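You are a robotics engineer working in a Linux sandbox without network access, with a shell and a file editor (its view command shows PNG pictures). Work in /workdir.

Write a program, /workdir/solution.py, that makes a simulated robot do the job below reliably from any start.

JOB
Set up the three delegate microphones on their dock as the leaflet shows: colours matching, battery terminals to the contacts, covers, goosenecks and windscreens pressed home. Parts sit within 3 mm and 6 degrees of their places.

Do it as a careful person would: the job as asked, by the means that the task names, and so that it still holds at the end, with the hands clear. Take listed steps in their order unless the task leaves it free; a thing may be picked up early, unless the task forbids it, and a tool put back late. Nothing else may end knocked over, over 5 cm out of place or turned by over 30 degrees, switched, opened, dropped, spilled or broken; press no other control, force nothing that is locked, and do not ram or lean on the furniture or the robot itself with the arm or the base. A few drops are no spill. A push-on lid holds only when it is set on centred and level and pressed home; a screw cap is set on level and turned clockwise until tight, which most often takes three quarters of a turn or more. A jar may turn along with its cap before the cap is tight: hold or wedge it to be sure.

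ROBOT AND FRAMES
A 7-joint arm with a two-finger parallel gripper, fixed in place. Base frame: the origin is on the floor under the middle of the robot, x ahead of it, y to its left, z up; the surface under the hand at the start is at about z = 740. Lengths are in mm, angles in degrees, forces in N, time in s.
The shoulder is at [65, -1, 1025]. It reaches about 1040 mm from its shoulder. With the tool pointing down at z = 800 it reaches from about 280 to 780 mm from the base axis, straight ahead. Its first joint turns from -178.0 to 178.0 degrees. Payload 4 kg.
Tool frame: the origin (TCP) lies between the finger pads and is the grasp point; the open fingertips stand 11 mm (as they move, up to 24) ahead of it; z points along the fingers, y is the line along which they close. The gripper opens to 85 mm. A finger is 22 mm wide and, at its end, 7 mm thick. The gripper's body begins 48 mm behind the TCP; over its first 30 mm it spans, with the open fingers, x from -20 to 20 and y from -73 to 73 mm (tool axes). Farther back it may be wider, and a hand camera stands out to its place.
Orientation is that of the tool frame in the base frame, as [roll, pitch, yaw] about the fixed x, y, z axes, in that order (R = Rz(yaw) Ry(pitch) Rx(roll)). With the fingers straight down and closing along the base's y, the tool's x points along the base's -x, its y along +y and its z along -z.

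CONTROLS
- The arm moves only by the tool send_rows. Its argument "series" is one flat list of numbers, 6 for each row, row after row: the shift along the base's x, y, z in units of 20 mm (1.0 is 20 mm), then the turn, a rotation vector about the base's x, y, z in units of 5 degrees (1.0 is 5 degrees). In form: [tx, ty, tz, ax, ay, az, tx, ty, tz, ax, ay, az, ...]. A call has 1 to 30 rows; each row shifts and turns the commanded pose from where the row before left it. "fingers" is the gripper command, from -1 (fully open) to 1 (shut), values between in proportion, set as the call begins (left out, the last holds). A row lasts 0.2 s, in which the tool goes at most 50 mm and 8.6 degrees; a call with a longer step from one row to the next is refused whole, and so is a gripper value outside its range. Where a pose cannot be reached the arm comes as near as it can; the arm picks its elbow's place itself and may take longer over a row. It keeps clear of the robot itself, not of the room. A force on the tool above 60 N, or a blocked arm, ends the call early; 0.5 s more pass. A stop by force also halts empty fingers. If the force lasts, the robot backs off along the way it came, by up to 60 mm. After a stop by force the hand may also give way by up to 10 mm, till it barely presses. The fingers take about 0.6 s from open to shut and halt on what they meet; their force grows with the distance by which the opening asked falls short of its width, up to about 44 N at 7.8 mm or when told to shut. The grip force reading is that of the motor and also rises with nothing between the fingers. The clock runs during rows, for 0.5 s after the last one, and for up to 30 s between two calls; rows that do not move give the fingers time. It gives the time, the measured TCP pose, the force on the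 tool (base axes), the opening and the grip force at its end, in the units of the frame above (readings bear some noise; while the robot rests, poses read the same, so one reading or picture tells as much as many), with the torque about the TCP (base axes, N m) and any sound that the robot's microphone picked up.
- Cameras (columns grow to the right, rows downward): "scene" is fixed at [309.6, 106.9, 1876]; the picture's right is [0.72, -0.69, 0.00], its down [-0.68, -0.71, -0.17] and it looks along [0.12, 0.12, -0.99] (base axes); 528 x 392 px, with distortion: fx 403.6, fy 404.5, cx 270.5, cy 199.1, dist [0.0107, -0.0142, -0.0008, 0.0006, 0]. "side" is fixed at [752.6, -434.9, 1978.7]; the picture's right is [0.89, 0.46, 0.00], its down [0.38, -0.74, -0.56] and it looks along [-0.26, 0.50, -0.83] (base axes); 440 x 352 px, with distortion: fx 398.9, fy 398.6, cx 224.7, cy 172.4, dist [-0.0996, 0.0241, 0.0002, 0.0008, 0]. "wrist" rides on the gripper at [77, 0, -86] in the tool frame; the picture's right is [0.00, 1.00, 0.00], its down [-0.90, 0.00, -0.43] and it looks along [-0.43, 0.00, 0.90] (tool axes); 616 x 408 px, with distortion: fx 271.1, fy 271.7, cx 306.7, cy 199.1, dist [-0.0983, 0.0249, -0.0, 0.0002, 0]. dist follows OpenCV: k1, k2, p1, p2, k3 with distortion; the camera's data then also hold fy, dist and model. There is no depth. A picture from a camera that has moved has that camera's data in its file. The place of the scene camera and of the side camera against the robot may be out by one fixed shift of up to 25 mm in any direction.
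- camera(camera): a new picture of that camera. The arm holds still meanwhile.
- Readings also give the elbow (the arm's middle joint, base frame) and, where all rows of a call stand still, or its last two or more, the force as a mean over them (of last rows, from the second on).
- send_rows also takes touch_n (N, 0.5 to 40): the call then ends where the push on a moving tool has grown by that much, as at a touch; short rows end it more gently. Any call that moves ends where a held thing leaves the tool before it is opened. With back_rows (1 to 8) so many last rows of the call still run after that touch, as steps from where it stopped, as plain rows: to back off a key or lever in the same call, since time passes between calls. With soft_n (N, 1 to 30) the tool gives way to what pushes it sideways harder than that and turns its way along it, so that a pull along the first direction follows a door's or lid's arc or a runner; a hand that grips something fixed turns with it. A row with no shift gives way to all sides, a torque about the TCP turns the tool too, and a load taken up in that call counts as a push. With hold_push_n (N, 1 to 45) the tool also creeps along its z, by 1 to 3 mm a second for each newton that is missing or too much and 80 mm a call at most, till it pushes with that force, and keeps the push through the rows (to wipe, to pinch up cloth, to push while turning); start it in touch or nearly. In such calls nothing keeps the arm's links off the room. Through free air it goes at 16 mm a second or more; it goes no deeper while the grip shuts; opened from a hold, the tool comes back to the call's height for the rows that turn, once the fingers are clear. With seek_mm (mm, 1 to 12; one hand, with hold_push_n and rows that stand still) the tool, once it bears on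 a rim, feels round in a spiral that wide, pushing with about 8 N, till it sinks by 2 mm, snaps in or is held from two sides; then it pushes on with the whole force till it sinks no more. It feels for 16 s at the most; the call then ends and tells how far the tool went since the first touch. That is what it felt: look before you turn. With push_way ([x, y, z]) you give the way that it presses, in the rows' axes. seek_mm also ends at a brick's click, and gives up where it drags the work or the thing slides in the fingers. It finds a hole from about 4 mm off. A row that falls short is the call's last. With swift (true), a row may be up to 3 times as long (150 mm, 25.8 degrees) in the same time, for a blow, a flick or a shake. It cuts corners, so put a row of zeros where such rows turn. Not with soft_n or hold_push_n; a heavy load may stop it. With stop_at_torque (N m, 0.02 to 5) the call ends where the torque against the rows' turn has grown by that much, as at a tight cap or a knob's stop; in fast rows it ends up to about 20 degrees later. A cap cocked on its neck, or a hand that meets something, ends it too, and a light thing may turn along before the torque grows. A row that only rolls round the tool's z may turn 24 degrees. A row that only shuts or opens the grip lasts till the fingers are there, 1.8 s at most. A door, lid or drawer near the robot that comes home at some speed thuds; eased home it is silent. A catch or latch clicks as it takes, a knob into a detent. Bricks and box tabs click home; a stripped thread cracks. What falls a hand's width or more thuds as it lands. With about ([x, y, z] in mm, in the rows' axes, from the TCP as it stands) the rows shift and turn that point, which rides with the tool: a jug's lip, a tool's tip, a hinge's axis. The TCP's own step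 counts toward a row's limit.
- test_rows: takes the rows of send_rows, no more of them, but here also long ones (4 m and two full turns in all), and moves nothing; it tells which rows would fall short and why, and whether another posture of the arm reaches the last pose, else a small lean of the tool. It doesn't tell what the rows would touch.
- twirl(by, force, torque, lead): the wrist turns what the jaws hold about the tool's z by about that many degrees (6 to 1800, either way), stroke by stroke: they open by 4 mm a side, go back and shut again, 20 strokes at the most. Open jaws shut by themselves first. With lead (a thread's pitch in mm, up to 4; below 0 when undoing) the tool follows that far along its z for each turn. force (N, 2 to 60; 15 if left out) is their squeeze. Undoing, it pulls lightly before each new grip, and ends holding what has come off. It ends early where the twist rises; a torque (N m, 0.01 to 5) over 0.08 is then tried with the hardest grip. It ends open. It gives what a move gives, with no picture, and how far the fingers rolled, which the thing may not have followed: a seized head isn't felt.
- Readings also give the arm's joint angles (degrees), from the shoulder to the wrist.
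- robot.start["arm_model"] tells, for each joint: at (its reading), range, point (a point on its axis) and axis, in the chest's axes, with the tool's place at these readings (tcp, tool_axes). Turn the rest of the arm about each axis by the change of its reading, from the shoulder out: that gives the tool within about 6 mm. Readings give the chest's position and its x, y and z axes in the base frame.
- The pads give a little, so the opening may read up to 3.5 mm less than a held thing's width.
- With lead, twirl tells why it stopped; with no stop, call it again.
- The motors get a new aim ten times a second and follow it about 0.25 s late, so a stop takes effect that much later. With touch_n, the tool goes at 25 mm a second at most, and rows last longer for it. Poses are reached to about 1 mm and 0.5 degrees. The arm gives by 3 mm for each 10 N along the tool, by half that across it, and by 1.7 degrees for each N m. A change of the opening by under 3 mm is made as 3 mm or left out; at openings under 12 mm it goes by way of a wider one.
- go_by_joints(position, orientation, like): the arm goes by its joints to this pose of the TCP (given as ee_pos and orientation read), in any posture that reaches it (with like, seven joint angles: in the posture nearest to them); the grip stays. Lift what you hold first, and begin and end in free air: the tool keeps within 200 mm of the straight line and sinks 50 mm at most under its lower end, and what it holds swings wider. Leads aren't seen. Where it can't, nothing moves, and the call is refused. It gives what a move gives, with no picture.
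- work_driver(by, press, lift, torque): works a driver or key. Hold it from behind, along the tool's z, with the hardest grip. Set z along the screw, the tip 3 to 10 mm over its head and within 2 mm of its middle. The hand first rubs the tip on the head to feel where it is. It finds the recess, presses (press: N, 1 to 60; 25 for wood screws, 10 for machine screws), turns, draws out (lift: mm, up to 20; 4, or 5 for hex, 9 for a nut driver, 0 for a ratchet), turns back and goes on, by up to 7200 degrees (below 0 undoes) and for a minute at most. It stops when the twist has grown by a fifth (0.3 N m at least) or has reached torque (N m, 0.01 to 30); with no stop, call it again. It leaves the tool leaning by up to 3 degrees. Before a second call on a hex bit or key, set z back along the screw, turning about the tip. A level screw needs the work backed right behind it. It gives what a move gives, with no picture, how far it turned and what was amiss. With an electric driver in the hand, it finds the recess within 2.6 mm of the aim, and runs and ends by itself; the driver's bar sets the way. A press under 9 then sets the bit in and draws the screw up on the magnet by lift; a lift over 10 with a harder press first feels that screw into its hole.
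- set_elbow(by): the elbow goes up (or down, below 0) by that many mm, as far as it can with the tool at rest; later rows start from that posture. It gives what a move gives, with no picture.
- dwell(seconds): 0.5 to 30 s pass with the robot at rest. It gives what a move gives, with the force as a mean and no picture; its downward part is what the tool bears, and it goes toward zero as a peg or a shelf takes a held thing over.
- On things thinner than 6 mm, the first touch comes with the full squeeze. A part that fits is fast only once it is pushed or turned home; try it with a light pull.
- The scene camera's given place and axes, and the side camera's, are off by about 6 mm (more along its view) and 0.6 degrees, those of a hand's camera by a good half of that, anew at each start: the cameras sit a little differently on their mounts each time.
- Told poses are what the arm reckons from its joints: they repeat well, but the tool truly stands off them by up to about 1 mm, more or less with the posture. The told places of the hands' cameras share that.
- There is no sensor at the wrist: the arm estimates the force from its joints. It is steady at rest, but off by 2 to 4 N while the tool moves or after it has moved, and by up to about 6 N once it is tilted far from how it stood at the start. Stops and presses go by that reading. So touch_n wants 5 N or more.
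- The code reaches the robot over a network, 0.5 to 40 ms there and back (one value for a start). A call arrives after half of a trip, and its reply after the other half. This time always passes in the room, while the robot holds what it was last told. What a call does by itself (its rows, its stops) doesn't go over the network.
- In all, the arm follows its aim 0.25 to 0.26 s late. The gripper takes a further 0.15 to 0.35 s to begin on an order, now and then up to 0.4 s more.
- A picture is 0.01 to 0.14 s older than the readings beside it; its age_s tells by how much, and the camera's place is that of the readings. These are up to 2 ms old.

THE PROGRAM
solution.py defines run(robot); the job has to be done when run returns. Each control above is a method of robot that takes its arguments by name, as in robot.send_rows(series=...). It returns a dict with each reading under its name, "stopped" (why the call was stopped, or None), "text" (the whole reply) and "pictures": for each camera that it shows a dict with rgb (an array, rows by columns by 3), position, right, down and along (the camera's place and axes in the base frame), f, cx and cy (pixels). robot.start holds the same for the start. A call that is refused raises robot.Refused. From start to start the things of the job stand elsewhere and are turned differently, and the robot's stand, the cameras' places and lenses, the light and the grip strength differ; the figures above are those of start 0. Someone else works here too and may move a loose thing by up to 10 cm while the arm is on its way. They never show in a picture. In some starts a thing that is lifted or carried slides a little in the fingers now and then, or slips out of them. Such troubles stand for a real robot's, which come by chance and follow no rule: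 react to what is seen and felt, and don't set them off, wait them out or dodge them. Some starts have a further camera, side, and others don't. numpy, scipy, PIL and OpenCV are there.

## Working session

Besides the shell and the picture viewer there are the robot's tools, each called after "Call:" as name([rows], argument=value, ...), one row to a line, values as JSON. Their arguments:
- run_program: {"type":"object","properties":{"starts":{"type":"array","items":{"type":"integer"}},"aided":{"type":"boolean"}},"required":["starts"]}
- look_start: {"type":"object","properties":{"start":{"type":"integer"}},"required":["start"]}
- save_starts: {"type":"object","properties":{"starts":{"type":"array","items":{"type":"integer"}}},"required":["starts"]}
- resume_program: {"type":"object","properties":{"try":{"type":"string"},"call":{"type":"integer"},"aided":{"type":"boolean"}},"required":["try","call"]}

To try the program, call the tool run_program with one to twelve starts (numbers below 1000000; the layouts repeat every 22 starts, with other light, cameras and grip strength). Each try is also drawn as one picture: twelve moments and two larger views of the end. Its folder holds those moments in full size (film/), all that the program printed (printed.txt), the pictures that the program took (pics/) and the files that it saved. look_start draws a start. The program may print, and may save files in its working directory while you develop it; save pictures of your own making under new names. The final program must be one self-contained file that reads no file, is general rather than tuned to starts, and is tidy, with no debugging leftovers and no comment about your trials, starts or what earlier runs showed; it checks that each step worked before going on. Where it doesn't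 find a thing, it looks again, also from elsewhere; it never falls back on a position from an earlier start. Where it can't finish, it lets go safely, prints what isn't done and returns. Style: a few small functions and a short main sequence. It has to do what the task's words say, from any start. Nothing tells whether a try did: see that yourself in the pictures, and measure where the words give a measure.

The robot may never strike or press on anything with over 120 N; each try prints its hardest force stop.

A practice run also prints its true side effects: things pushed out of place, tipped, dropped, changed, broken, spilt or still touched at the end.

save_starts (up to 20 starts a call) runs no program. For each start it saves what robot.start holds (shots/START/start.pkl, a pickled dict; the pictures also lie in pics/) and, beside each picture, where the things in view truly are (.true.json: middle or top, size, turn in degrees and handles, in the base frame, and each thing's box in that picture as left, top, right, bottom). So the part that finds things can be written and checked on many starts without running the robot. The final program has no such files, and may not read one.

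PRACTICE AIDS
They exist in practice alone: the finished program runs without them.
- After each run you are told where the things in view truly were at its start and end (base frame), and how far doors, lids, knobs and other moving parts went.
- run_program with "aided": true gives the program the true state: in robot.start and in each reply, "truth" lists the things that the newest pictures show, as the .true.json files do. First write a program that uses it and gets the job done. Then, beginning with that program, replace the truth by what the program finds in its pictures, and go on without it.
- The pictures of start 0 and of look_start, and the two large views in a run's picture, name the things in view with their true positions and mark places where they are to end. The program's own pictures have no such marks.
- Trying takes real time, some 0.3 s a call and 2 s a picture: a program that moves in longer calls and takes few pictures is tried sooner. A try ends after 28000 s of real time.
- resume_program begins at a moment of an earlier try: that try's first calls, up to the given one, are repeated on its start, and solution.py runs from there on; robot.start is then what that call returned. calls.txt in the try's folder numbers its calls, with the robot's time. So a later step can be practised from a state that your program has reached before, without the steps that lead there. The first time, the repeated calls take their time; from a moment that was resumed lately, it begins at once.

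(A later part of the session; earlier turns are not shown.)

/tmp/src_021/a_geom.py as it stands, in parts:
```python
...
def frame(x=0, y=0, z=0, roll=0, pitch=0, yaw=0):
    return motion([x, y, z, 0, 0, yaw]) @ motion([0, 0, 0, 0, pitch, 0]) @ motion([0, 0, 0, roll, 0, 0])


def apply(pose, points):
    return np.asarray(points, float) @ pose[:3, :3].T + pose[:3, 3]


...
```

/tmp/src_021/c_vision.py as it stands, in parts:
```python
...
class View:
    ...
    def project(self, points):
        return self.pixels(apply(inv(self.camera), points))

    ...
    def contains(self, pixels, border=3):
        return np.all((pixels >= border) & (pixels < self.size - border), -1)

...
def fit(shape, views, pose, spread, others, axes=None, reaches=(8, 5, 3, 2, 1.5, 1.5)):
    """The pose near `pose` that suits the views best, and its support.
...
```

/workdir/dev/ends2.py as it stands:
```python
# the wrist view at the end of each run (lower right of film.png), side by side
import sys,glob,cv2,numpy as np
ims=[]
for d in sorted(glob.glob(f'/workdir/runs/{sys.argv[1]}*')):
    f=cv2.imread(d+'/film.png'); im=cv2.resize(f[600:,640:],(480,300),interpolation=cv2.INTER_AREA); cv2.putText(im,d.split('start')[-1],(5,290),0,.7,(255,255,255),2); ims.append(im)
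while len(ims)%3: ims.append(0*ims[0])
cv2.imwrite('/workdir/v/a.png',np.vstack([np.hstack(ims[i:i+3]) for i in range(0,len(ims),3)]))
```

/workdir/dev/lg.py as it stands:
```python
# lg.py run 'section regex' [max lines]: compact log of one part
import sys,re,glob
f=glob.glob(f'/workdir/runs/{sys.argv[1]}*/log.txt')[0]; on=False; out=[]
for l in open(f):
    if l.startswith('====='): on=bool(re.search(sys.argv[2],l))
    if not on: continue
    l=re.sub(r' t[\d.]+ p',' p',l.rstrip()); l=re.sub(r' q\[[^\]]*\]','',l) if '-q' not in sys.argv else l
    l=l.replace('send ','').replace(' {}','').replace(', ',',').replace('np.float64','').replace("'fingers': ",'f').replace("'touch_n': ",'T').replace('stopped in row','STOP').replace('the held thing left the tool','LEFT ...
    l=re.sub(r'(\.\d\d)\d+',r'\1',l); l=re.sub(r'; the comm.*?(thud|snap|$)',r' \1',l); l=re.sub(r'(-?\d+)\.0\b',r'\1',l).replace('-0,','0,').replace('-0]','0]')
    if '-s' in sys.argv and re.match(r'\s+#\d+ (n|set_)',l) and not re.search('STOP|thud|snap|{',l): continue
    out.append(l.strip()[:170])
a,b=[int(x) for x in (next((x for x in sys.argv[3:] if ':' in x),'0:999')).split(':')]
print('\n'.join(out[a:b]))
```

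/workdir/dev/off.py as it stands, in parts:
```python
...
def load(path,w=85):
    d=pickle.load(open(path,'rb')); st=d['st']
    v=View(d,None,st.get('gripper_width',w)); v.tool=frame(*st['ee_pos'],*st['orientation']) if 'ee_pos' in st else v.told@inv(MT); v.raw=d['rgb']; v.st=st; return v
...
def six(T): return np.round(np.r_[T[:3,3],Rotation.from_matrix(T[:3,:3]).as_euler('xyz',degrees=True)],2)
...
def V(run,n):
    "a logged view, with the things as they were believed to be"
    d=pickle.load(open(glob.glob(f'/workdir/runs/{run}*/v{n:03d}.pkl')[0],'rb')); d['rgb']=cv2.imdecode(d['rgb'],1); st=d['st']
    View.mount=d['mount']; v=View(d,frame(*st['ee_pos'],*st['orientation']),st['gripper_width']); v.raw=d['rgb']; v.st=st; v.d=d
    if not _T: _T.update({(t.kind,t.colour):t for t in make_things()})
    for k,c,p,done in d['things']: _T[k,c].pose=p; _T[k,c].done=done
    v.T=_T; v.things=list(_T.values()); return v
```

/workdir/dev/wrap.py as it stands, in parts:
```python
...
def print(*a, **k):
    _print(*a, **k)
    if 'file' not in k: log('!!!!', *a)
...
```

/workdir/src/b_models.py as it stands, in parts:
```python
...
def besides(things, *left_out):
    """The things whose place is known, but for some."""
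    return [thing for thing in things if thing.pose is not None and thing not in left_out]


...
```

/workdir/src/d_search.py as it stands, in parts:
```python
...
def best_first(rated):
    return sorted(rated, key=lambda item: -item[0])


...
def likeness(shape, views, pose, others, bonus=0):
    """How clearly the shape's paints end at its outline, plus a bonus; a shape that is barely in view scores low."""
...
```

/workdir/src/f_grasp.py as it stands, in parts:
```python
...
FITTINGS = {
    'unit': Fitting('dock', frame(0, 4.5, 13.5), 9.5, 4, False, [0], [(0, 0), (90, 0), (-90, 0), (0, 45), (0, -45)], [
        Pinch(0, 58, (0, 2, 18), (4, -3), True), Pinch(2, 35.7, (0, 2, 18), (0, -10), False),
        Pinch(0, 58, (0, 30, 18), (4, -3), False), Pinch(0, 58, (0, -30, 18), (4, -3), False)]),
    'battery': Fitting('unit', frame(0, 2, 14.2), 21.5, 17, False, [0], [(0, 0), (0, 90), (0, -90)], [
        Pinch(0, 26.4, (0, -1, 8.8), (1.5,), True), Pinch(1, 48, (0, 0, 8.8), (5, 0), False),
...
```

Call:
run_program(starts=[2211,2212,2213,2214,2215,2216,2217,2218,2219,2220,2221])

```text
start 2211: the program ran to its end; ended at 830 s after 445 calls; force stops 0; side effects: none; picture: runs/024_start2211/film.png
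truly, at the start (base frame, mm): charging dock middle [446.0, -67.0, 751.0], turned -87.0 degrees; delegate unit middle [520.0, 133.0, 758.0], turned -95.0 degrees; block battery middle [588.0, -49.0, 749.0], turned -18.0 degrees; name plate middle [393.0, -414.0, 778.0], turned -114.0 degrees; delegate unit middle [522.0, 431.0, 758.0], turned -59.0 degrees; block battery middle [594.0, 25.0, 749.0], turned 78.0 degrees; name plate middle [448.0, -290.0, 778.0], turned -114.0 degrees; delegate unit middle [583.0, 274.0, 758.0], turned -71.0 degrees; block battery middle [296.0, -217.0, 749.0], turned -177.0 degrees; name plate middle [420.0, -352.0, 778.0], turned -114.0 degrees; battery cover middle [332.0, 273.0, 747.0], turned 179.0 degrees; gooseneck middle [478.0, -378.0, 837.0], turned -24.0 degrees; foam windscreen middle [280.0, -307.0, 753.0], turned -92.0 degrees; battery cover middle [321.0, 393.0, 747.0], turned 10.0 degrees; gooseneck middle [450.0, -440.0, 837.0], turned -24.0 degrees; foam windscreen middle [311.0, -56.0, 753.0], turned 53.0 degrees
truly, at the end (base frame, mm): charging dock middle [446.0, -67.0, 751.0], turned -87.0 degrees; delegate unit middle [448.0, 27.0, 772.0], turned -87.0 degrees; block battery middle [450.0, 27.0, 776.0], turned -88.0 degrees; name plate middle [389.0, 23.0, 798.0], turned -87.0 degrees; delegate unit middle [452.0, -68.0, 772.0], turned -87.0 degrees; block battery middle [459.0, -161.0, 776.0], turned -88.0 degrees; name plate middle [391.0, -72.0, 798.0], turned -87.0 degrees; delegate unit middle [456.0, -162.0, 772.0], turned -88.0 degrees; block battery middle [454.0, -69.0, 776.0], turned -88.0 degrees; name plate middle [398.0, -165.0, 798.0], turned -88.0 degrees; battery cover middle [450.0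, 27.0, 793.0], turned 93.0 degrees; gooseneck middle [500.0, 29.0, 857.0], turned 27.0 degrees; foam windscreen middle [500.0, 29.0, 934.0], turned 115.0 degrees; battery cover middle [454.0, -68.0, 793.0], turned -88.0 degrees; gooseneck middle [504.0, -66.0, 857.0], turned 18.0 degrees; foam windscreen middle [504.0, -66.0, 934.0], turned -132.0 degrees
All three microphones are set up.

start 2212: the program ran to its end; ended at 892 s after 461 calls; force stops 0; side effects: none; picture: runs/024_start2212/film.png
truly, at the start (base frame, mm): charging dock middle [423.0, 239.0, 751.0], turned -94.0 degrees; delegate unit middle [580.0, 261.0, 758.0], turned 11.0 degrees; block battery middle [273.0, -121.0, 749.0], turned -100.0 degrees; name plate middle [439.0, -108.0, 778.0], turned -98.0 degrees; delegate unit middle [580.0, 596.0, 758.0], turned 158.0 degrees; block battery middle [269.0, 88.0, 749.0], turned 58.0 degrees; name plate middle [459.0, 26.0, 778.0], turned -98.0 degrees; delegate unit middle [416.0, 497.0, 758.0], turned 84.0 degrees; block battery middle [248.0, 362.0, 749.0], turned -146.0 degrees; name plate middle [449.0, -41.0, 778.0], turned -98.0 degrees; battery cover middle [252.0, 692.0, 747.0], turned -121.0 degrees; gooseneck middle [511.0, -50.0, 837.0], turned -8.0 degrees; foam windscreen middle [689.0, -187.0, 753.0], turned -77.0 degrees; battery cover middle [242.0, 444.0, 747.0], turned -33.0 degrees; gooseneck middle [502.0, -117.0, 837.0], turned -8.0 degrees; foam windscreen middle [330.0, -100.0, 753.0], turned 88.0 degrees
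truly, at the end (base frame, mm): charging dock middle [423.0, 239.0, 751.0], turned -94.0 degrees; delegate unit middle [434.0, 332.0, 772.0], turned -94.0 degrees; block battery middle [423.0, 143.0, 776.0], turned -94.0 degrees; name plate middle [372.0, 337.0, 798.0], turned -94.0 degrees; delegate unit middle [429.0, 239.0, 772.0], turned -94.0 degrees; block battery middle [431.0, 238.0, 776.0], turned -94.0 degrees; name plate middle [370.0, 243.0, 798.0], turned -94.0 degrees; delegate unit middle [422.0, 143.0, 772.0], turned -94.0 degrees; block battery middle [436.0, 331.0, 776.0], turned -94.0 degrees; name plate middle [361.0, 147.0, 798.0], turned -94.0 degrees; battery cover middle [436.0, 332.0, 793.0], turned 86.0 degrees; gooseneck middle [486.0, 329.0, 857.0], turned 36.0 degrees; foam windscreen middle [486.0, 329.0, 934.0], turned 147.0 degrees; battery cover middle [431.0, 239.0, 793.0], turned -94.0 degrees; gooseneck middle [481.0, 235.0, 857.0], turned 16.0 degrees; foam windscreen middle [481.0, 235.0, 934.0], turned -180.0 degrees
plate (blue): it slipped in the fingers
All three microphones are set up.

start 2213: the program ran to its end; ended at 858 s after 474 calls; force stops 0; side effects: none; picture: runs/024_start2213/film.png
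truly, at the start (base frame, mm): charging dock middle [641.0, 277.0, 751.0], turned -44.0 degrees; delegate unit middle [454.0, 403.0, 758.0], turned -40.0 degrees; block battery middle [576.0, 53.0, 749.0], turned -35.0 degrees; name plate middle [837.0, -85.0, 778.0], turned -52.0 degrees; delegate unit middle [208.0, 411.0, 758.0], turned -27.0 degrees; block battery middle [444.0, 92.0, 749.0], turned -96.0 degrees; name plate middle [754.0, 22.0, 778.0], turned -52.0 degrees; delegate unit middle [472.0, 566.0, 758.0], turned -44.0 degrees; block battery middle [336.0, 266.0, 749.0], turned -123.0 degrees; name plate middle [796.0, -32.0, 778.0], turned -52.0 degrees; battery cover middle [134.0, 510.0, 747.0], turned 138.0 degrees; gooseneck middle [845.0, 7.0, 837.0], turned 38.0 degrees; foam windscreen middle [638.0, -93.0, 753.0], turned -161.0 degrees; battery cover middle [308.0, 372.0, 747.0], turned -136.0 degrees; gooseneck middle [887.0, -47.0, 837.0], turned 38.0 degrees; foam windscreen middle [661.0, 41.0, 753.0], turned 136.0 degrees
truly, at the end (base frame, mm): charging dock middle [642.0, 277.0, 751.0], turned -44.0 degrees; delegate unit middle [576.0, 346.0, 772.0], turned -44.0 degrees; block battery middle [714.0, 214.0, 776.0], turned -45.0 degrees; name plate middle [532.0, 302.0, 798.0], turned -44.0 degrees; delegate unit middle [646.0, 281.0, 772.0], turned -44.0 degrees; block battery middle [578.0, 348.0, 776.0], turned -44.0 degrees; name plate middle [606.0, 237.0, 798.0], turned -44.0 degrees; delegate unit middle [713.0, 214.0, 772.0], turned -44.0 degrees; block battery middle [647.0, 283.0, 776.0], turned -44.0 degrees; name plate middle [671.0, 170.0, 798.0], turned -44.0 degrees; battery cover middle [577.0, 347.0, 793.0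], turned 136.0 degrees; gooseneck middle [612.0, 383.0, 857.0], turned 67.0 degrees; foam windscreen middle [612.0, 383.0, 934.0], turned 156.0 degrees; battery cover middle [647.0, 282.0, 793.0], turned 136.0 degrees; gooseneck middle [682.0, 318.0, 857.0], turned 85.0 degrees; foam windscreen middle [682.0, 318.0, 934.0], turned -89.0 degrees
plate (blue): it slipped in the fingers
plate (blue): it slipped in the fingers
All three microphones are set up.

start 2214: the program ran to its end; ended at 873 s after 473 calls; force stops 0; side effects: none; picture: runs/024_start2214/film.png
truly, at the start (base frame, mm): charging dock middle [442.0, 329.0, 751.0], turned -47.0 degrees; delegate unit middle [233.0, 450.0, 758.0], turned 141.0 degrees; block battery middle [560.0, 124.0, 749.0], turned 128.0 degrees; name plate middle [732.0, 94.0, 778.0], turned -48.0 degrees; delegate unit middle [246.0, 789.0, 758.0], turned 15.0 degrees; block battery middle [262.0, 278.0, 749.0], turned 104.0 degrees; name plate middle [641.0, 195.0, 778.0], turned -48.0 degrees; delegate unit middle [317.0, 638.0, 758.0], turned -50.0 degrees; block battery middle [289.0, 197.0, 749.0], turned 55.0 degrees; name plate middle [686.0, 145.0, 778.0], turned -48.0 degrees; battery cover middle [1.0, 482.0, 747.0], turned -118.0 degrees; gooseneck middle [733.0, 187.0, 837.0], turned 42.0 degrees; foam windscreen middle [430.0, 58.0, 753.0], turned -109.0 degrees; battery cover middle [121.0, 554.0, 747.0], turned -171.0 degrees; gooseneck middle [779.0, 137.0, 837.0], turned 42.0 degrees; foam windscreen middle [410.0, 163.0, 753.0], turned -135.0 degrees
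truly, at the end (base frame, mm): charging dock middle [442.0, 329.0, 751.0], turned -47.0 degrees; delegate unit middle [382.0, 402.0, 772.0], turned -47.0 degrees; block battery middle [384.0, 403.0, 776.0], turned -48.0 degrees; name plate middle [337.0, 362.0, 798.0], turned -47.0 degrees; delegate unit middle [446.0, 333.0, 772.0], turned -47.0 degrees; block battery middle [447.0, 334.0, 776.0], turned -47.0 degrees; name plate middle [401.0, 293.0, 798.0], turned -47.0 degrees; delegate unit middle [510.0, 263.0, 772.0], turned -47.0 degrees; block battery middle [512.0, 265.0, 776.0], turned -47.0 degrees; name plate middle [464.0, 222.0, 798.0], turned -47.0 degrees; battery cover middle [384.0, 404.0, 793.0], turned 133.0 degrees; gooseneck middle [420.0, 437.0, 857.0], turned 72.0 degrees; foam windscreen middle [420.0, 437.0, 934.0], turned 154.0 degrees; battery cover middle [447.0, 335.0, 793.0], turned 133.0 degrees; gooseneck middle [484.0, 369.0, 857.0], turned 53.0 degrees; foam windscreen middle [484.0, 369.0, 934.0], turned -121.0 degrees
All three microphones are set up.

start 2215: the program ran to its end; ended at 959 s after 477 calls; force stops 0; side effects: none; picture: runs/024_start2215/film.png
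truly, at the start (base frame, mm): charging dock middle [488.0, 315.0, 751.0], turned -42.0 degrees; delegate unit middle [309.0, 633.0, 758.0], turned 155.0 degrees; block battery middle [335.0, 210.0, 749.0], turned 94.0 degrees; name plate middle [774.0, 57.0, 778.0], turned -42.0 degrees; delegate unit middle [69.0, 676.0, 758.0], turned -121.0 degrees; block battery middle [434.0, 169.0, 749.0], turned -179.0 degrees; name plate middle [672.0, 148.0, 778.0], turned -42.0 degrees; delegate unit middle [164.0, 520.0, 758.0], turned -163.0 degrees; block battery middle [245.0, 295.0, 749.0], turned 106.0 degrees; name plate middle [723.0, 103.0, 778.0], turned -42.0 degrees; battery cover middle [257.0, 405.0, 747.0], turned 23.0 degrees; gooseneck middle [765.0, 150.0, 837.0], turned 48.0 degrees; foam windscreen middle [398.0, 97.0, 753.0], turned -125.0 degrees; battery cover middle [113.0, 392.0, 747.0], turned 0.0 degrees; gooseneck middle [816.0, 104.0, 837.0], turned 48.0 degrees; foam windscreen middle [672.0, -70.0, 753.0], turned 61.0 degrees
truly, at the end (base frame, mm): charging dock middle [488.0, 315.0, 751.0], turned -42.0 degrees; delegate unit middle [421.0, 382.0, 772.0], turned -42.0 degrees; block battery middle [491.0, 319.0, 776.0], turned -42.0 degrees; name plate middle [380.0, 338.0, 798.0], turned -42.0 degrees; delegate unit middle [489.0, 318.0, 772.0], turned -42.0 degrees; block battery middle [422.0, 383.0, 776.0], turned -40.0 degrees; name plate middle [450.0, 272.0, 798.0], turned -42.0 degrees; delegate unit middle [561.0, 255.0, 772.0], turned -42.0 degrees; block battery middle [562.0, 256.0, 776.0], turned -43.0 degrees; name plate middle [522.0, 212.0, 798.0], turned -42.0 degrees; battery cover middle [422.0, 384.0, 793.0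], turned -42.0 degrees; gooseneck middle [456.0, 421.0, 857.0], turned 88.0 degrees; foam windscreen middle [456.0, 421.0, 934.0], turned 162.0 degrees; battery cover middle [491.0, 319.0, 793.0], turned -42.0 degrees; gooseneck middle [524.0, 357.0, 857.0], turned 88.0 degrees; foam windscreen middle [524.0, 357.0, 934.0], turned -89.0 degrees
unit (red): it slipped in the fingers
unit (red): it slipped in the fingers
unit (green): it slipped in the fingers
unit (green): it slipped in the fingers
All three microphones are set up.

start 2216: the program ran to its end; ended at 1044 s after 515 calls; force stops 0; side effects: none; picture: runs/024_start2216/film.png
truly, at the start (base frame, mm): charging dock middle [485.0, 394.0, 751.0], turned -56.0 degrees; delegate unit middle [287.0, 509.0, 758.0], turned -32.0 degrees; block battery middle [419.0, 250.0, 749.0], turned 33.0 degrees; name plate middle [693.0, 90.0, 778.0], turned -43.0 degrees; delegate unit middle [118.0, 714.0, 758.0], turned -77.0 degrees; block battery middle [488.0, 152.0, 749.0], turned 42.0 degrees; name plate middle [594.0, 183.0, 778.0], turned -43.0 degrees; delegate unit middle [283.0, 692.0, 758.0], turned -24.0 degrees; block battery middle [448.0, 91.0, 749.0], turned 10.0 degrees; name plate middle [644.0, 136.0, 778.0], turned -43.0 degrees; battery cover middle [28.0, 591.0, 747.0], turned -89.0 degrees; gooseneck middle [686.0, 183.0, 837.0], turned 47.0 degrees; foam windscreen middle [559.0, -13.0, 753.0], turned 165.0 degrees; battery cover middle [163.0, 570.0, 747.0], turned -16.0 degrees; gooseneck middle [736.0, 136.0, 837.0], turned 47.0 degrees; foam windscreen middle [673.0, 2.0, 753.0], turned 134.0 degrees
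truly, at the end (base frame, mm): charging dock middle [485.0, 394.0, 751.0], turned -56.0 degrees; delegate unit middle [437.0, 476.0, 772.0], turned -56.0 degrees; block battery middle [439.0, 478.0, 776.0], turned -57.0 degrees; name plate middle [388.0, 443.0, 798.0], turned -57.0 degrees; delegate unit middle [490.0, 398.0, 772.0], turned -56.0 degrees; block battery middle [491.0, 399.0, 776.0], turned -57.0 degrees; name plate middle [439.0, 364.0, 798.0], turned -56.0 degrees; delegate unit middle [542.0, 319.0, 772.0], turned -57.0 degrees; block battery middle [544.0, 320.0, 776.0], turned -57.0 degrees; name plate middle [493.0, 286.0, 798.0], turned -57.0 degrees; battery cover middle [439.0, 477.0, 793.0], turned 123.0 degrees; gooseneck middle [481.0, 505.0, 857.0], turned 115.0 degrees; foam windscreen middle [481.0, 505.0, 934.0], turned 162.0 degrees; battery cover middle [491.0, 399.0, 793.0], turned -56.0 degrees; gooseneck middle [533.0, 427.0, 857.0], turned 102.0 degrees; foam windscreen middle [533.0, 427.0, 934.0], turned -161.0 degrees
cover (blue): it slipped in the fingers
gooseneck (green): it slipped in the fingers
windscreen (green): it does not show in the fingers
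All three microphones are set up.

start 2217: the program ran to its end; ended at 1009 s after 506 calls; force stops 0; side effects: none; picture: runs/024_start2217/film.png
truly, at the start (base frame, mm): charging dock middle [441.0, 386.0, 751.0], turned 123.0 degrees; delegate unit middle [284.0, 247.0, 758.0], turned -26.0 degrees; block battery middle [395.0, 165.0, 749.0], turned -67.0 degrees; name plate middle [700.0, 9.0, 778.0], turned -62.0 degrees; delegate unit middle [108.0, 590.0, 758.0], turned 44.0 degrees; block battery middle [413.0, 58.0, 749.0], turned 101.0 degrees; name plate middle [635.0, 129.0, 778.0], turned -62.0 degrees; delegate unit middle [319.0, 586.0, 758.0], turned -27.0 degrees; block battery middle [488.0, 76.0, 749.0], turned -120.0 degrees; name plate middle [668.0, 69.0, 778.0], turned -62.0 degrees; battery cover middle [59.0, 494.0, 747.0], turned 114.0 degrees; gooseneck middle [723.0, 99.0, 837.0], turned 28.0 degrees; foam windscreen middle [787.0, 212.0, 753.0], turned -56.0 degrees; battery cover middle [134.0, 414.0, 747.0], turned -45.0 degrees; gooseneck middle [755.0, 39.0, 837.0], turned 28.0 degrees; foam windscreen middle [435.0, 130.0, 753.0], turned -131.0 degrees
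truly, at the end (base frame, mm): charging dock middle [441.0, 386.0, 751.0], turned 123.0 degrees; delegate unit middle [490.0, 303.0, 772.0], turned 123.0 degrees; block battery middle [437.0, 382.0, 776.0], turned 122.0 degrees; name plate middle [540.0, 334.0, 798.0], turned 123.0 degrees; delegate unit middle [438.0, 384.0, 772.0], turned 122.0 degrees; block battery middle [488.0, 303.0, 776.0], turned 122.0 degrees; name plate middle [488.0, 414.0, 798.0], turned 122.0 degrees; delegate unit middle [386.0, 464.0, 772.0], turned 123.0 degrees; block battery middle [384.0, 463.0, 776.0], turned 123.0 degrees; name plate middle [438.0, 497.0, 798.0], turned 123.0 degrees; battery cover middle [489.0, 302.0, 793.0], turned 123.0 degrees; gooseneck middle [447.0, 275.0, 857.0], turned 109.0 degrees; foam windscreen middle [447.0, 275.0, 934.0], turned -61.0 degrees; battery cover middle [436.0, 383.0, 793.0], turned -58.0 degrees; gooseneck middle [394.0, 356.0, 857.0], turned 82.0 degrees; foam windscreen middle [394.0, 356.0, 934.0], turned -178.0 degrees
battery (green): it slipped in the fingers
battery (green): it slipped in the fingers
battery (green): it slipped in the fingers
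All three microphones are set up.

start 2218: the program ran to its end; ended at 902 s after 454 calls; force stops 0; side effects: none; picture: runs/024_start2218/film.png
truly, at the start (base frame, mm): charging dock middle [561.0, 65.0, 751.0], turned 0.0 degrees; delegate unit middle [588.0, 288.0, 758.0], turned -93.0 degrees; block battery middle [348.0, 131.0, 749.0], turned 88.0 degrees; name plate middle [505.0, -294.0, 778.0], turned -92.0 degrees; delegate unit middle [543.0, 591.0, 758.0], turned 142.0 degrees; block battery middle [381.0, -123.0, 749.0], turned -180.0 degrees; name plate middle [511.0, -158.0, 778.0], turned -92.0 degrees; delegate unit middle [537.0, 405.0, 758.0], turned 107.0 degrees; block battery middle [343.0, 340.0, 749.0], turned 48.0 degrees; name plate middle [508.0, -226.0, 778.0], turned -92.0 degrees; battery cover middle [427.0, 535.0, 747.0], turned 168.0 degrees; gooseneck middle [571.0, -228.0, 837.0], turned -2.0 degrees; foam windscreen middle [746.0, -281.0, 753.0], turned -171.0 degrees; battery cover middle [578.0, 205.0, 747.0], turned -171.0 degrees; gooseneck middle [568.0, -296.0, 837.0], turned -2.0 degrees; foam windscreen middle [364.0, -334.0, 753.0], turned -120.0 degrees
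truly, at the end (base frame, mm): charging dock middle [561.0, 65.0, 751.0], turned 0.0 degrees; delegate unit middle [467.0, 70.0, 772.0], turned 0.0 degrees; block battery middle [467.0, 73.0, 776.0], turned 0.0 degrees; name plate middle [466.0, 10.0, 798.0], turned 0.0 degrees; delegate unit middle [560.0, 69.0, 772.0], turned -1.0 degrees; block battery middle [561.0, 70.0, 776.0], turned -1.0 degrees; name plate middle [559.0, 10.0, 798.0], turned -1.0 degrees; delegate unit middle [656.0, 69.0, 772.0], turned 0.0 degrees; block battery middle [656.0, 70.0, 776.0], turned 0.0 degrees; name plate middle [657.0, 7.0, 798.0], turned 0.0 degrees; battery cover middle [467.0, 72.0, 793.0], turned 180.0 degrees; gooseneck middle [467.0, 122.0, 857.0], turned -13.0 degrees; foam windscreen middle [467.0, 122.0, 934.0], turned 121.0 degrees; battery cover middle [561.0, 71.0, 793.0], turned 179.0 degrees; gooseneck middle [561.0, 121.0, 857.0], turned 86.0 degrees; foam windscreen middle [561.0, 121.0, 934.0], turned -96.0 degrees
unit (blue): it slipped in the fingers
unit (blue): it slipped in the fingers
battery (green): it slipped in the fingers
All three microphones are set up.

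start 2219: the program ran to its end; ended at 932 s after 472 calls; force stops 0; side effects: none; picture: runs/024_start2219/film.png
truly, at the start (base frame, mm): charging dock middle [463.0, 330.0, 751.0], turned -50.0 degrees; delegate unit middle [311.0, 460.0, 758.0], turned -45.0 degrees; block battery middle [727.0, -48.0, 749.0], turned -63.0 degrees; name plate middle [673.0, 33.0, 778.0], turned -40.0 degrees; delegate unit middle [30.0, 528.0, 758.0], turned 24.0 degrees; block battery middle [419.0, 102.0, 749.0], turned 29.0 degrees; name plate middle [569.0, 121.0, 778.0], turned -40.0 degrees; delegate unit middle [202.0, 568.0, 758.0], turned -122.0 degrees; block battery middle [352.0, 236.0, 749.0], turned 140.0 degrees; name plate middle [621.0, 77.0, 778.0], turned -40.0 degrees; battery cover middle [130.0, 727.0, 747.0], turned 113.0 degrees; gooseneck middle [662.0, 125.0, 837.0], turned 50.0 degrees; foam windscreen middle [781.0, 169.0, 753.0], turned 95.0 degrees; battery cover middle [66.0, 646.0, 747.0], turned 108.0 degrees; gooseneck middle [713.0, 81.0, 837.0], turned 50.0 degrees; foam windscreen middle [708.0, 297.0, 753.0], turned 49.0 degrees
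truly, at the end (base frame, mm): charging dock middle [463.0, 330.0, 751.0], turned -50.0 degrees; delegate unit middle [406.0, 407.0, 772.0], turned -50.0 degrees; block battery middle [529.0, 262.0, 776.0], turned -49.0 degrees; name plate middle [360.0, 368.0, 798.0], turned -50.0 degrees; delegate unit middle [467.0, 334.0, 772.0], turned -50.0 degrees; block battery middle [469.0, 335.0, 776.0], turned -50.0 degrees; name plate middle [420.0, 294.0, 798.0], turned -50.0 degrees; delegate unit middle [528.0, 261.0, 772.0], turned -50.0 degrees; block battery middle [409.0, 407.0, 776.0], turned -50.0 degrees; name plate middle [481.0, 222.0, 798.0], turned -50.0 degrees; battery cover middle [408.0, 408.0, 793.0], turned 130.0 degrees; gooseneck middle [446.0, 440.0, 857.0], turned 101.0 degrees; foam windscreen middle [446.0, 440.0, 934.0], turned 156.0 degrees; battery cover middle [469.0, 335.0, 793.0], turned 130.0 degrees; gooseneck middle [507.0, 367.0, 857.0], turned 82.0 degrees; foam windscreen middle [507.0, 367.0, 934.0], turned -122.0 degrees
unit (blue): it is not where it was
All three microphones are set up.

start 2220: the program ran to its end; ended at 840 s after 460 calls; force stops 0; side effects: none; picture: runs/024_start2220/film.png
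truly, at the start (base frame, mm): charging dock middle [542.0, 356.0, 751.0], turned -43.0 degrees; delegate unit middle [399.0, 524.0, 758.0], turned 149.0 degrees; block battery middle [505.0, 145.0, 749.0], turned 18.0 degrees; name plate middle [761.0, 44.0, 778.0], turned -48.0 degrees; delegate unit middle [286.0, 683.0, 758.0], turned -49.0 degrees; block battery middle [400.0, 288.0, 749.0], turned -86.0 degrees; name plate middle [670.0, 145.0, 778.0], turned -48.0 degrees; delegate unit middle [130.0, 602.0, 758.0], turned 138.0 degrees; block battery middle [605.0, 70.0, 749.0], turned 53.0 degrees; name plate middle [716.0, 95.0, 778.0], turned -48.0 degrees; battery cover middle [200.0, 360.0, 747.0], turned -121.0 degrees; gooseneck middle [763.0, 137.0, 837.0], turned 42.0 degrees; foam windscreen middle [719.0, -85.0, 753.0], turned 164.0 degrees; battery cover middle [280.0, 443.0, 747.0], turned 27.0 degrees; gooseneck middle [808.0, 86.0, 837.0], turned 42.0 degrees; foam windscreen middle [304.0, 198.0, 753.0], turned 95.0 degrees
truly, at the end (base frame, mm): charging dock middle [542.0, 356.0, 751.0], turned -43.0 degrees; delegate unit middle [477.0, 425.0, 772.0], turned -43.0 degrees; block battery middle [547.0, 360.0, 776.0], turned -44.0 degrees; name plate middle [436.0, 382.0, 798.0], turned -43.0 degrees; delegate unit middle [546.0, 359.0, 772.0], turned -43.0 degrees; block battery middle [478.0, 426.0, 776.0], turned -44.0 degrees; name plate middle [504.0, 316.0, 798.0], turned -44.0 degrees; delegate unit middle [616.0, 294.0, 772.0], turned -43.0 degrees; block battery middle [617.0, 297.0, 776.0], turned -43.0 degrees; name plate middle [573.0, 249.0, 798.0], turned -43.0 degrees; battery cover middle [478.0, 427.0, 793.0],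 turned 136.0 degrees; gooseneck middle [513.0, 463.0, 857.0], turned 87.0 degrees; foam windscreen middle [513.0, 463.0, 934.0], turned 157.0 degrees; battery cover middle [547.0, 361.0, 793.0], turned -43.0 degrees; gooseneck middle [582.0, 397.0, 857.0], turned 69.0 degrees; foam windscreen middle [582.0, 397.0, 934.0], turned -106.0 degrees
All three microphones are set up.

start 2221: the program ran to its end; ended at 974 s after 491 calls; force stops 0; side effects: none; picture: runs/024_start2221/film.png
truly, at the start (base frame, mm): charging dock middle [556.0, 352.0, 751.0], turned 134.0 degrees; delegate unit middle [357.0, 455.0, 758.0], turned -43.0 degrees; block battery middle [455.0, 84.0, 749.0], turned 56.0 degrees; name plate middle [764.0, 76.0, 778.0], turned -54.0 degrees; delegate unit middle [232.0, 682.0, 758.0], turned -143.0 degrees; block battery middle [498.0, 199.0, 749.0], turned -72.0 degrees; name plate middle [684.0, 185.0, 778.0], turned -54.0 degrees; delegate unit middle [337.0, 551.0, 758.0], turned -46.0 degrees; block battery middle [434.0, 249.0, 749.0], turned 79.0 degrees; name plate middle [724.0, 130.0, 778.0], turned -54.0 degrees; battery cover middle [197.0, 562.0, 747.0], turned -121.0 degrees; gooseneck middle [775.0, 168.0, 837.0], turned 36.0 degrees; foam windscreen middle [584.0, 48.0, 753.0], turned 123.0 degrees; battery cover middle [129.0, 460.0, 747.0], turned 53.0 degrees; gooseneck middle [815.0, 113.0, 837.0], turned 36.0 degrees; foam windscreen middle [666.0, 28.0, 753.0], turned -82.0 degrees
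truly, at the end (base frame, mm): charging dock middle [556.0, 352.0, 751.0], turned 134.0 degrees; delegate unit middle [620.0, 282.0, 772.0], turned 134.0 degrees; block battery middle [486.0, 417.0, 776.0], turned 135.0 degrees; name plate middle [663.0, 323.0, 798.0], turned 134.0 degrees; delegate unit middle [554.0, 349.0, 772.0], turned 134.0 degrees; block battery middle [620.0, 281.0, 776.0], turned 134.0 degrees; name plate middle [596.0, 389.0, 798.0], turned 134.0 degrees; delegate unit middle [487.0, 419.0, 772.0], turned 134.0 degrees; block battery middle [552.0, 347.0, 776.0], turned 133.0 degrees; name plate middle [531.0, 459.0, 798.0], turned 134.0 degrees; battery cover middle [619.0, 281.0, 793.0], turned 134.0 degrees; gooseneck middle [583.0, 246.0, 857.0], turned 65.0 degrees; foam windscreen middle [583.0, 246.0, 934.0], turned -66.0 degrees; battery cover middle [553.0, 348.0, 793.0], turned -46.0 degrees; gooseneck middle [517.0, 313.0, 857.0], turned 57.0 degrees; foam windscreen middle [517.0, 313.0, 934.0], turned 133.0 degrees
All three microphones are set up.
```

```bash
cd /workdir && python dev/ends2.py 024 && cp v/a.png v/c.png && cat > dev/lean.py <<'E'
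# lean and offset of the seated plates, from the last logged views
exec(open('dev/off.py').read())
import os
for d in sorted(glob.glob('/workdir/runs/0[12][0-9]_*')):
    run=os.path.basename(d)
    if run[:3] not in sys.argv[1:] or not glob.glob(d+'/v001.pkl'): continue
    n=len(glob.glob(d+'/v*.pkl')); out=[]
    for c in ('red','green'):
        vs=[V(run,n-i) for i in (2,1,0)]; v=vs[-1]; p=v.T['plate',c]; u=v.T['unit',c]
        if not p.done: continue
        vs=[w for w in vs if w.contains(w.project(p.centre),25)]
        if not vs: continue
        oth=[t for t in besides(v.things,p,u) if t.kind!='plate' and t.host and t.colour!=c]
        up,s0=fit(u.shape,vs,u.pose,(2,2,.3,.1,.1,1),besides(v.things,u,u.host))
        old=u.pose; u.pose=up; best=[]
        for r in (-6,0,6):
            g=up@FITTINGS['plate'].seat@frame(roll=r)
            q,s=fit(p.perched,vs,g,(1,.7,.2,5,.3,1),[u],g,(4,3,2,1.5,1.5)); best.append((s+likeness(p.perched,vs,q,[u]),s,q))
        _,s,q=best_first(best)[0]; rel=inv(up@FITTINGS['plate'].seat)@q
        out.append('%s n%d sup %.2f lean %5.1f mid %s'%(c,len(vs),s,six(rel)[3],(apply(rel,[0,0,22])-[0,0,22]).round(1)))
    print(run,' | '.join(out),flush=True)
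E
OMP_NUM_THREADS=1 OPENBLAS_NUM_THREADS=1 python dev/lean.py 017 021 022
```

```text
017_start54 red n1 sup 0.74 lean  -0.3 mid [-0.7  0.2 -0. ] | green n2 sup 0.65 lean   6.8 mid [ 1.4 -2.1 -0.1]
017_start55 
017_start56 green n2 sup 0.49 lean   3.3 mid [ 0.3 -1.3 -0. ]
017_start57 red n1 sup 0.81 lean  -0.0 mid [ 0.6 -0.1 -0. ] | green n2 sup 0.79 lean  -6.3 mid [ 0.2  2.  -0.1]
017_start58 red n1 sup 0.89 lean  -0.5 mid [ 0.4  0.2 -0. ] | green n2 sup 0.89 lean  -0.2 mid [-0.4  0.   0. ]
017_start59 green n2 sup 0.84 lean   0.5 mid [ 0.5  0.6 -0. ]
017_start60 red n1 sup 0.88 lean   4.9 mid [ 0.2 -1.5 -0.1] | green n2 sup 0.94 lean   4.1 mid [-0.5 -1.  -0.1]
017_start61 green n2 sup 0.61 lean   2.0 mid [-0.1 -0.5 -0. ]
017_start62 green n2 sup 0.85 lean  -0.3 mid [-0.3  0.5  0. ]
017_start63 green n2 sup 0.92 lean   5.7 mid [-0.1 -1.4 -0.1]
021_start53 red n1 sup 0.84 lean  -5.6 mid [ 0.2  2.1 -0.1] | green n2 sup 0.86 lean  -5.7 mid [ 1.   2.  -0.1]
021_start55 green n2 sup 0.85 lean  -0.8 mid [-0.1  0.7  0. ]
021_start57 red n1 sup 0.87 lean  -0.2 mid [-0.3 -0.   0. ] | green n2 sup 0.82 lean  -0.3 mid [-0.3  0.5 -0. ]
021_start99 red n1 sup 0.94 lean  -0.4 mid [-0.1  0.4  0. ] | green n3 sup 0.85 lean   0.5 mid [-0.4  0.6 -0. ]
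022_start44 red n2 sup 0.00 lean  -6.0 mid [ 0.   2.3 -0.1] | green n3 sup 0.88 lean  -6.5 mid [ 0.1  2.3 -0.2]
022_start46 green n3 sup 0.55 lean   0.1 mid [-1.   0.1 -0. ]
022_start48 green n3 sup 0.85 lean   0.4 mid [ 0.2 -0.4 -0.4]
022_start50 green n2 sup 0.93 lean   5.7 mid [ 0.9 -1.2 -0.1]
022_start58 red n1 sup 0.83 lean  -2.9 mid [ 0.5  1.2 -0. ] | green n2 sup 0.89 lean   2.1 mid [ 0.4 -0.7 -0. ]
022_start62 red n1 sup 0.88 lean   0.7 mid [-0.2 -0.2  0. ] | green n2 sup 0.82 lean  -6.7 mid [ 0.6  2.  -0.1]
```

View /workdir/v/b.png

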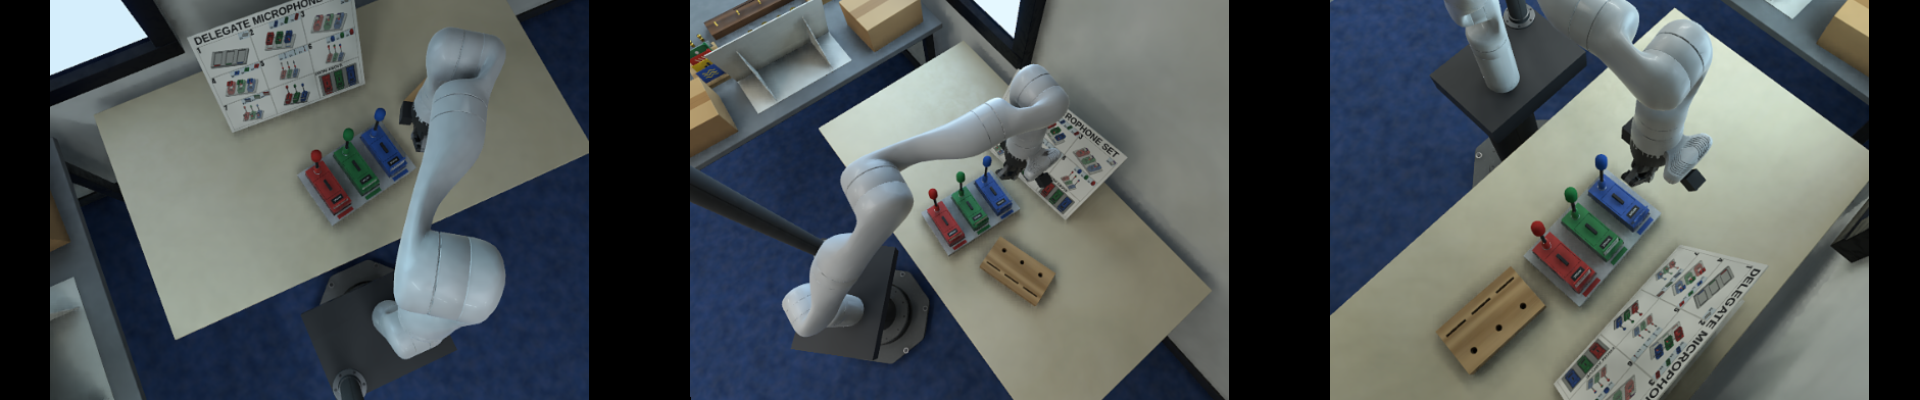

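```bash
cd /workdir && python - <<'E'
import json,glob
f=sorted(glob.glob('shots/1000/pics/*wrist*.true.json')+glob.glob('shots/1000/pics/*scene*.true.json'))[0]; d=json.load(open(f))
items=d if isinstance(d,list) else d.get('things',d)
print([x for x in items if 'plate' in str(x)][:2])
E
python dev/lg.py 021_start53 'plate .red' | cut -c1-210; python dev/lg.py 021_start57 'plate .red' | cut -c1-210
```

```text
[{'name': 'name plate', 'centre': [477.0, -505.0, 778.0], 'size': [48.0, 3.0, 44.0], 'yaw': -93.0, 'tilt': 0, 'foot_top_z': [756.0, 800.0], 'box': [417, 171, 437, 179]}, {'name': 'name plate', 'centre': [485.0, -370.0, 778.0], 'size': [48.0, 3.0, 44.0], 'yaw': -93.0, 'tilt': 0, 'foot_top_z': [756.0, 800.0], 'box': [369, 179, 389, 188]}]
===== plate (red) call 425 cpu 124
PLAN plate (red) cost 1.1 unit (red) axis 1 (0,0,32) open 23 tool [736.8,-6,800,-180,0,-50.7] -> [423.2,314.1,820.7,179.9,-0.2,-50]
#426 n1 d[0,0,0] {f0.45} p[632.4,241,1020.5][-179.9,-0.1,-44.6] F[1.5,0.4,-0.6] w22.7/0.1
#427 n20 d[104.4,-247,-155.5] p[736.7,-5.8,865.3][179.8,0.1,-50.9] F[2.6,1.9,-0.4] w22.7/0
#428 LOOK v69
RECOG plate (red) True 0.92 moved [1.7,1.1,0,0,0,-0.7]
#429 n1 d[1.8,0.9,-0.3] p[739.2,-5.1,865.5][179.8,0.1,-51.4] F[1.5,1.2,-0.5] w22.7/0
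#430 n14 d[-0.7,0.2,-65.5] {T10} p[737.4,-4.7,798.7][-179.9,0.2,-51.3] F[0.8,1,1.1] w22.7/0
#431 n1 d[0,0,0] {f1} p[738.1,-4.6,800.4][-179.6,-0.2,-51.3] F[1.9,2.2,1.8] w2.9/39.4
#432 n2 d[0,0,25] p[737.3,-4.9,824.5][-179.7,-0.2,-51.4] F[0.5,1.6,-0.5] w2.9/39.3
#433 n29 d[-314.6,319.6,28.4] p[422.5,314.2,852.6][-179.9,0.4,-49.9] F[0.1,0.8,-0.9] w2.9/39.3
#434 LOOK v70
HOST True moved [0.6,-0.6,-0.8,-0.1,0,0.4]
#435 n1 d[1.1,-0.2,-2.4] p[424,314.1,849.7][179.7,-0.2,-49.4] F[0.4,0.8,-0.6] w2.9/39.6
#436 LOOK v71
HOST True moved [-0.5,-0.6,-0.2,-0.1,0,0.3]
#437 n3 d[-0.7,-0.8,-2.7] p[423.3,313.8,847.4][179.6,-0.1,-49.5] F[0.9,0.9,1] w2.9/39.4
#438 n3 d[0.1,-0.5,-0.4] p[422.9,312.9,847.5][179.7,-0.1,-49.5] F[2.4,-0.3,1.9] w2.9/39.4
#439 n3 d[0.4,0.4,-0.5] p[423.8,313.6,846.4][179.7,-0.1,-49.5] F[2.8,-0.8,1.9] w2.9/39.3
#440 n3 d[-0.5,-0.3,0.6] p[422.7,313,847.1][179.7,-0.1,-49.5] F[2.6,0.1,0.5] w2.9/39
#441 n3 d[0.6,0.3,-0.1] p[424,313.5,847.3][179.7,-0.1,-49.5] F[1.5,0.3,-0.6] w2.9/39.9
BROUGHT miss [-0.66,-0.22,-0.32,0.1,-0.08,0.22]
#442 n22 d[0,0,-31.8] {T8} p[424.1,313.5,824.5][179.7,-0.1,-49.5] F[0.9,0.8,1.9] w2.9/39.4 STOP 20: the force on the tool changed by as much as was asked
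FELT plate (red) True off seat [0.8,0.2,6]
#443 n1 d[0,0,0] {f0.67} p[424.2,313.5,824.5][179.7,-0.1,-49.5] F[1,0.8,1.5] w14.1/0
#444 n5 d[0.1,0.1,65] p[423.8,313.7,889.4][179.8,-0.1,-49.5] F[1.5,1,-1.3] w14.1/0
#445 n1 d[0,0,0] {f1} p[423.8,313.7,889.3][179.8,-0.1,-49.5] F[1.4,1.2,-1.2] w0/36.2
#446 n8 d[0,-1.1,-15.6] p[423.8,312.7,874][179.8,-0.1,-75.1] F[0.9,1.8,2] w0/36.9
#447 n25 d[0,0,-36] {T8} p[424.8,312.5,843.7][179.8,-0.1,-75.1] F[0.7,0.9,1.8] w0/35 STOP 25: the force on the tool changed by as much as was asked
#448 n4 d[0,0,45] p[424,312.5,888.6][179.8,-0.1,-75] F[1.2,1.9,-0.8] w0/35.9
HEIGHT plate (red) -0
HOME plate (red) True
===== plate (red) call 376 cpu 102
PLAN plate (red) cost 3.8 unit (red) axis 1 (0,0,32) open 23 tool [834.2,-81.5,802.4,-180,-20,-52.1] -> [532.7,306.7,822.4,179.9,-20.1,-44.1]
#377 n1 d[0,0,0] {f0.45} p[751,252.4,1018.6][179.7,-25.1,-14.7] F[0.7,-0.3,2] w22.9/0
#378 n22 d[79,-328.5,-152.4] p[830.1,-75.7,866][-180,-20,-52] F[1,0.1,2.9] w22.9/0
#379 LOOK v64
RECOG plate (red) True 0.83 moved [2.1,-1.7,0,0,0,0]
#380 n1 d[2,-2.2,0.2] p[832.4,-78.2,866.1][179.9,-20,-52] F[1.2,0.4,2.7] w22.9/0
#381 n13 d[3.9,-5.1,-63.7] {T10} p[836.4,-83.2,801.8][-179.6,-20.1,-52.2] F[1.2,-0.3,3.2] w22.9/0
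#382 n1 d[0,0,0] {f1} p[836.3,-83.2,801.9][-179.6,-20.1,-52.2] F[1.4,-0.5,3.5] w2.7/28.8
#383 n2 d[0,0,25] p[835.8,-82.9,827.1][-179.6,-20.1,-52.2] F[1.2,-0.3,1.6] w2.7/29.2
#384 n26 d[-303.1,389.6,28.2] p[532.5,306.7,854.9][179.7,-20.2,-44.1] F[0,-0.5,1.3] w2.7/29.1
#385 LOOK v65
HOST True moved [-0.7,-0.3,-0.4,0,0,-0.1]
#386 n1 d[-0.5,-0.3,-2.1] p[532.5,306.4,852.7][-179.9,-20.4,-44.3] F[0.1,0,1.5] w2.7/28.9
#387 LOOK v66
HOST True moved [0,0.1,-0.2,0,0,-0.2]
#388 n3 d[-0.8,0.2,-3.1] p[531.5,306.1,849.8][-179.9,-20.4,-44.2] F[0.9,-1.1,2.4] w2.7/28.2
#389 n3 d[0.2,0.5,-0.2] p[531.7,306.7,849.8][-179.9,-20.4,-44.2] F[1.8,0.4,2.1] w2.7/28.6
BROUGHT miss [0.02,-0.12,-0.21,0.11,0.3,-0.23]
#390 n22 d[0,0,-31.7] {T8} p[532.1,306.9,836.4][-179.9,-20.4,-44.2] F[1.4,-2,2.7] w2.7/29 STOP 14: the force on the tool changed by as much as was asked
FELT plate (red) True off seat [0.4,0.3,15.3]
#391 n2 d[0,0,0] {'hold_push_n': 9,'seek_mm': 5,'push_way': [0,0,-1]} p[530.8,303.7,822.1][-179.3,-20.2,-44.4] F[0.9,0.5,2.6] w2.7/29 STOP 2: it sank and bears again,or i
SEEK 14.3
#392 n1 d[0,0,0] {f0.67} p[530.8,303.7,822.1][-179.4,-20.2,-44.4] F[1.2,0.7,2.4] w14.1/0
#393 n5 d[-6.4,5.9,63.5] p[524.8,310.1,885.2][-179.3,-20.2,-44.4] F[2.3,-0.3,2] w14.1/0.1
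#394 n1 d[0,0,0] {f1} p[524.8,309.6,885][-179.3,-20.2,-44.4] F[2.2,-0.1,2.1] w0/27.5
#395 n9 d[10.9,-6.7,-11.6] p[535.4,302.9,873.9][179.8,-0.2,-74.8] F[0.9,-0.9,1.6] w0/27.6
#396 n25 d[0,0,-36] {T8} p[536.3,303.6,843.4][-179.8,-0.1,-74.8] F[1.2,-0.4,8.2] w0/23.9
#397 n4 d[0,0,45] p[535.3,303.2,883.6][179.9,-0.2,-74.8] F[1.4,0.7,0.3] w0/27.4
HEIGHT plate (red) 0
HOME plate (red) True
```

```bash
cd /workdir && cat dev/state.py; cat dev/tr.py | head -30; for r in 021_start53 021_start57 021_start99 021_start55; do grep "^===== plate (red" runs/$r/log.txt; done; sed -n 423,427p runs/021_start53/calls.txt
```

```text
# state.py run view : code that restores the belief at a logged view
import sys,glob,pickle,numpy as np
run,n=sys.argv[1],int(sys.argv[2]); f=glob.glob(f'/workdir/runs/{run}*/')[0]
d=pickle.load(open(f+f'v{n:03d}.pkl','rb'))
first=next(x for x in (pickle.load(open(p,'rb')) for p in sorted(glob.glob(f+'v*.pkl'))) if all(t[2] is not None for t in x['things']))
r=lambda p: None if p is None else np.round(p,5).tolist()
print('\n\ndef restore(robot):\n    arm, things = Arm(robot), make_things()')
print('    View.mount = np.array(%r)'%r(d['mount']))
print('    for t, (pose, done, at) in zip(things, %r):'%[(r(t[2]),t[3],r(u[2][:3,3])) for t,u in zip(d['things'],first['things'])])
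print('        t.pose, t.done, t.found_at = pose and np.array(pose), done, np.array(at)')
print('    return arm, things, {(t.kind, t.colour): t for t in things}')
# tr.py run name x y : changes of the true pose of the thing of that name near (x,y)
import pickle,glob,sys,numpy as np
last=None; at=np.array(sys.argv[3:5],float)
for f in sorted(glob.glob(f'runs/{sys.argv[1]}/v*.pkl')):
    d=pickle.load(open(f,'rb')); c=[t for t in d['truth'] if sys.argv[2] in t['name'] and np.linalg.norm(t['centre'][:2]-at)<(float(sys.argv[5]) if len(sys.argv)>5 else 30)]
    now=[(t['centre'],t['tilt']) for t in c]
    if c and now!=last: print(f[-7:-4],d['held'],now); last=now
===== plate (red) call 425 cpu 124
===== plate (red) call 376 cpu 102
===== plate (red) call 389 cpu 117
===== plate (red) call 404 cpu 130
423 790.8 s send_rows
424 792.1 s send_rows
425 793.4 s send_rows
426 794.6 s send_rows
427 799.1 s send_rows
```

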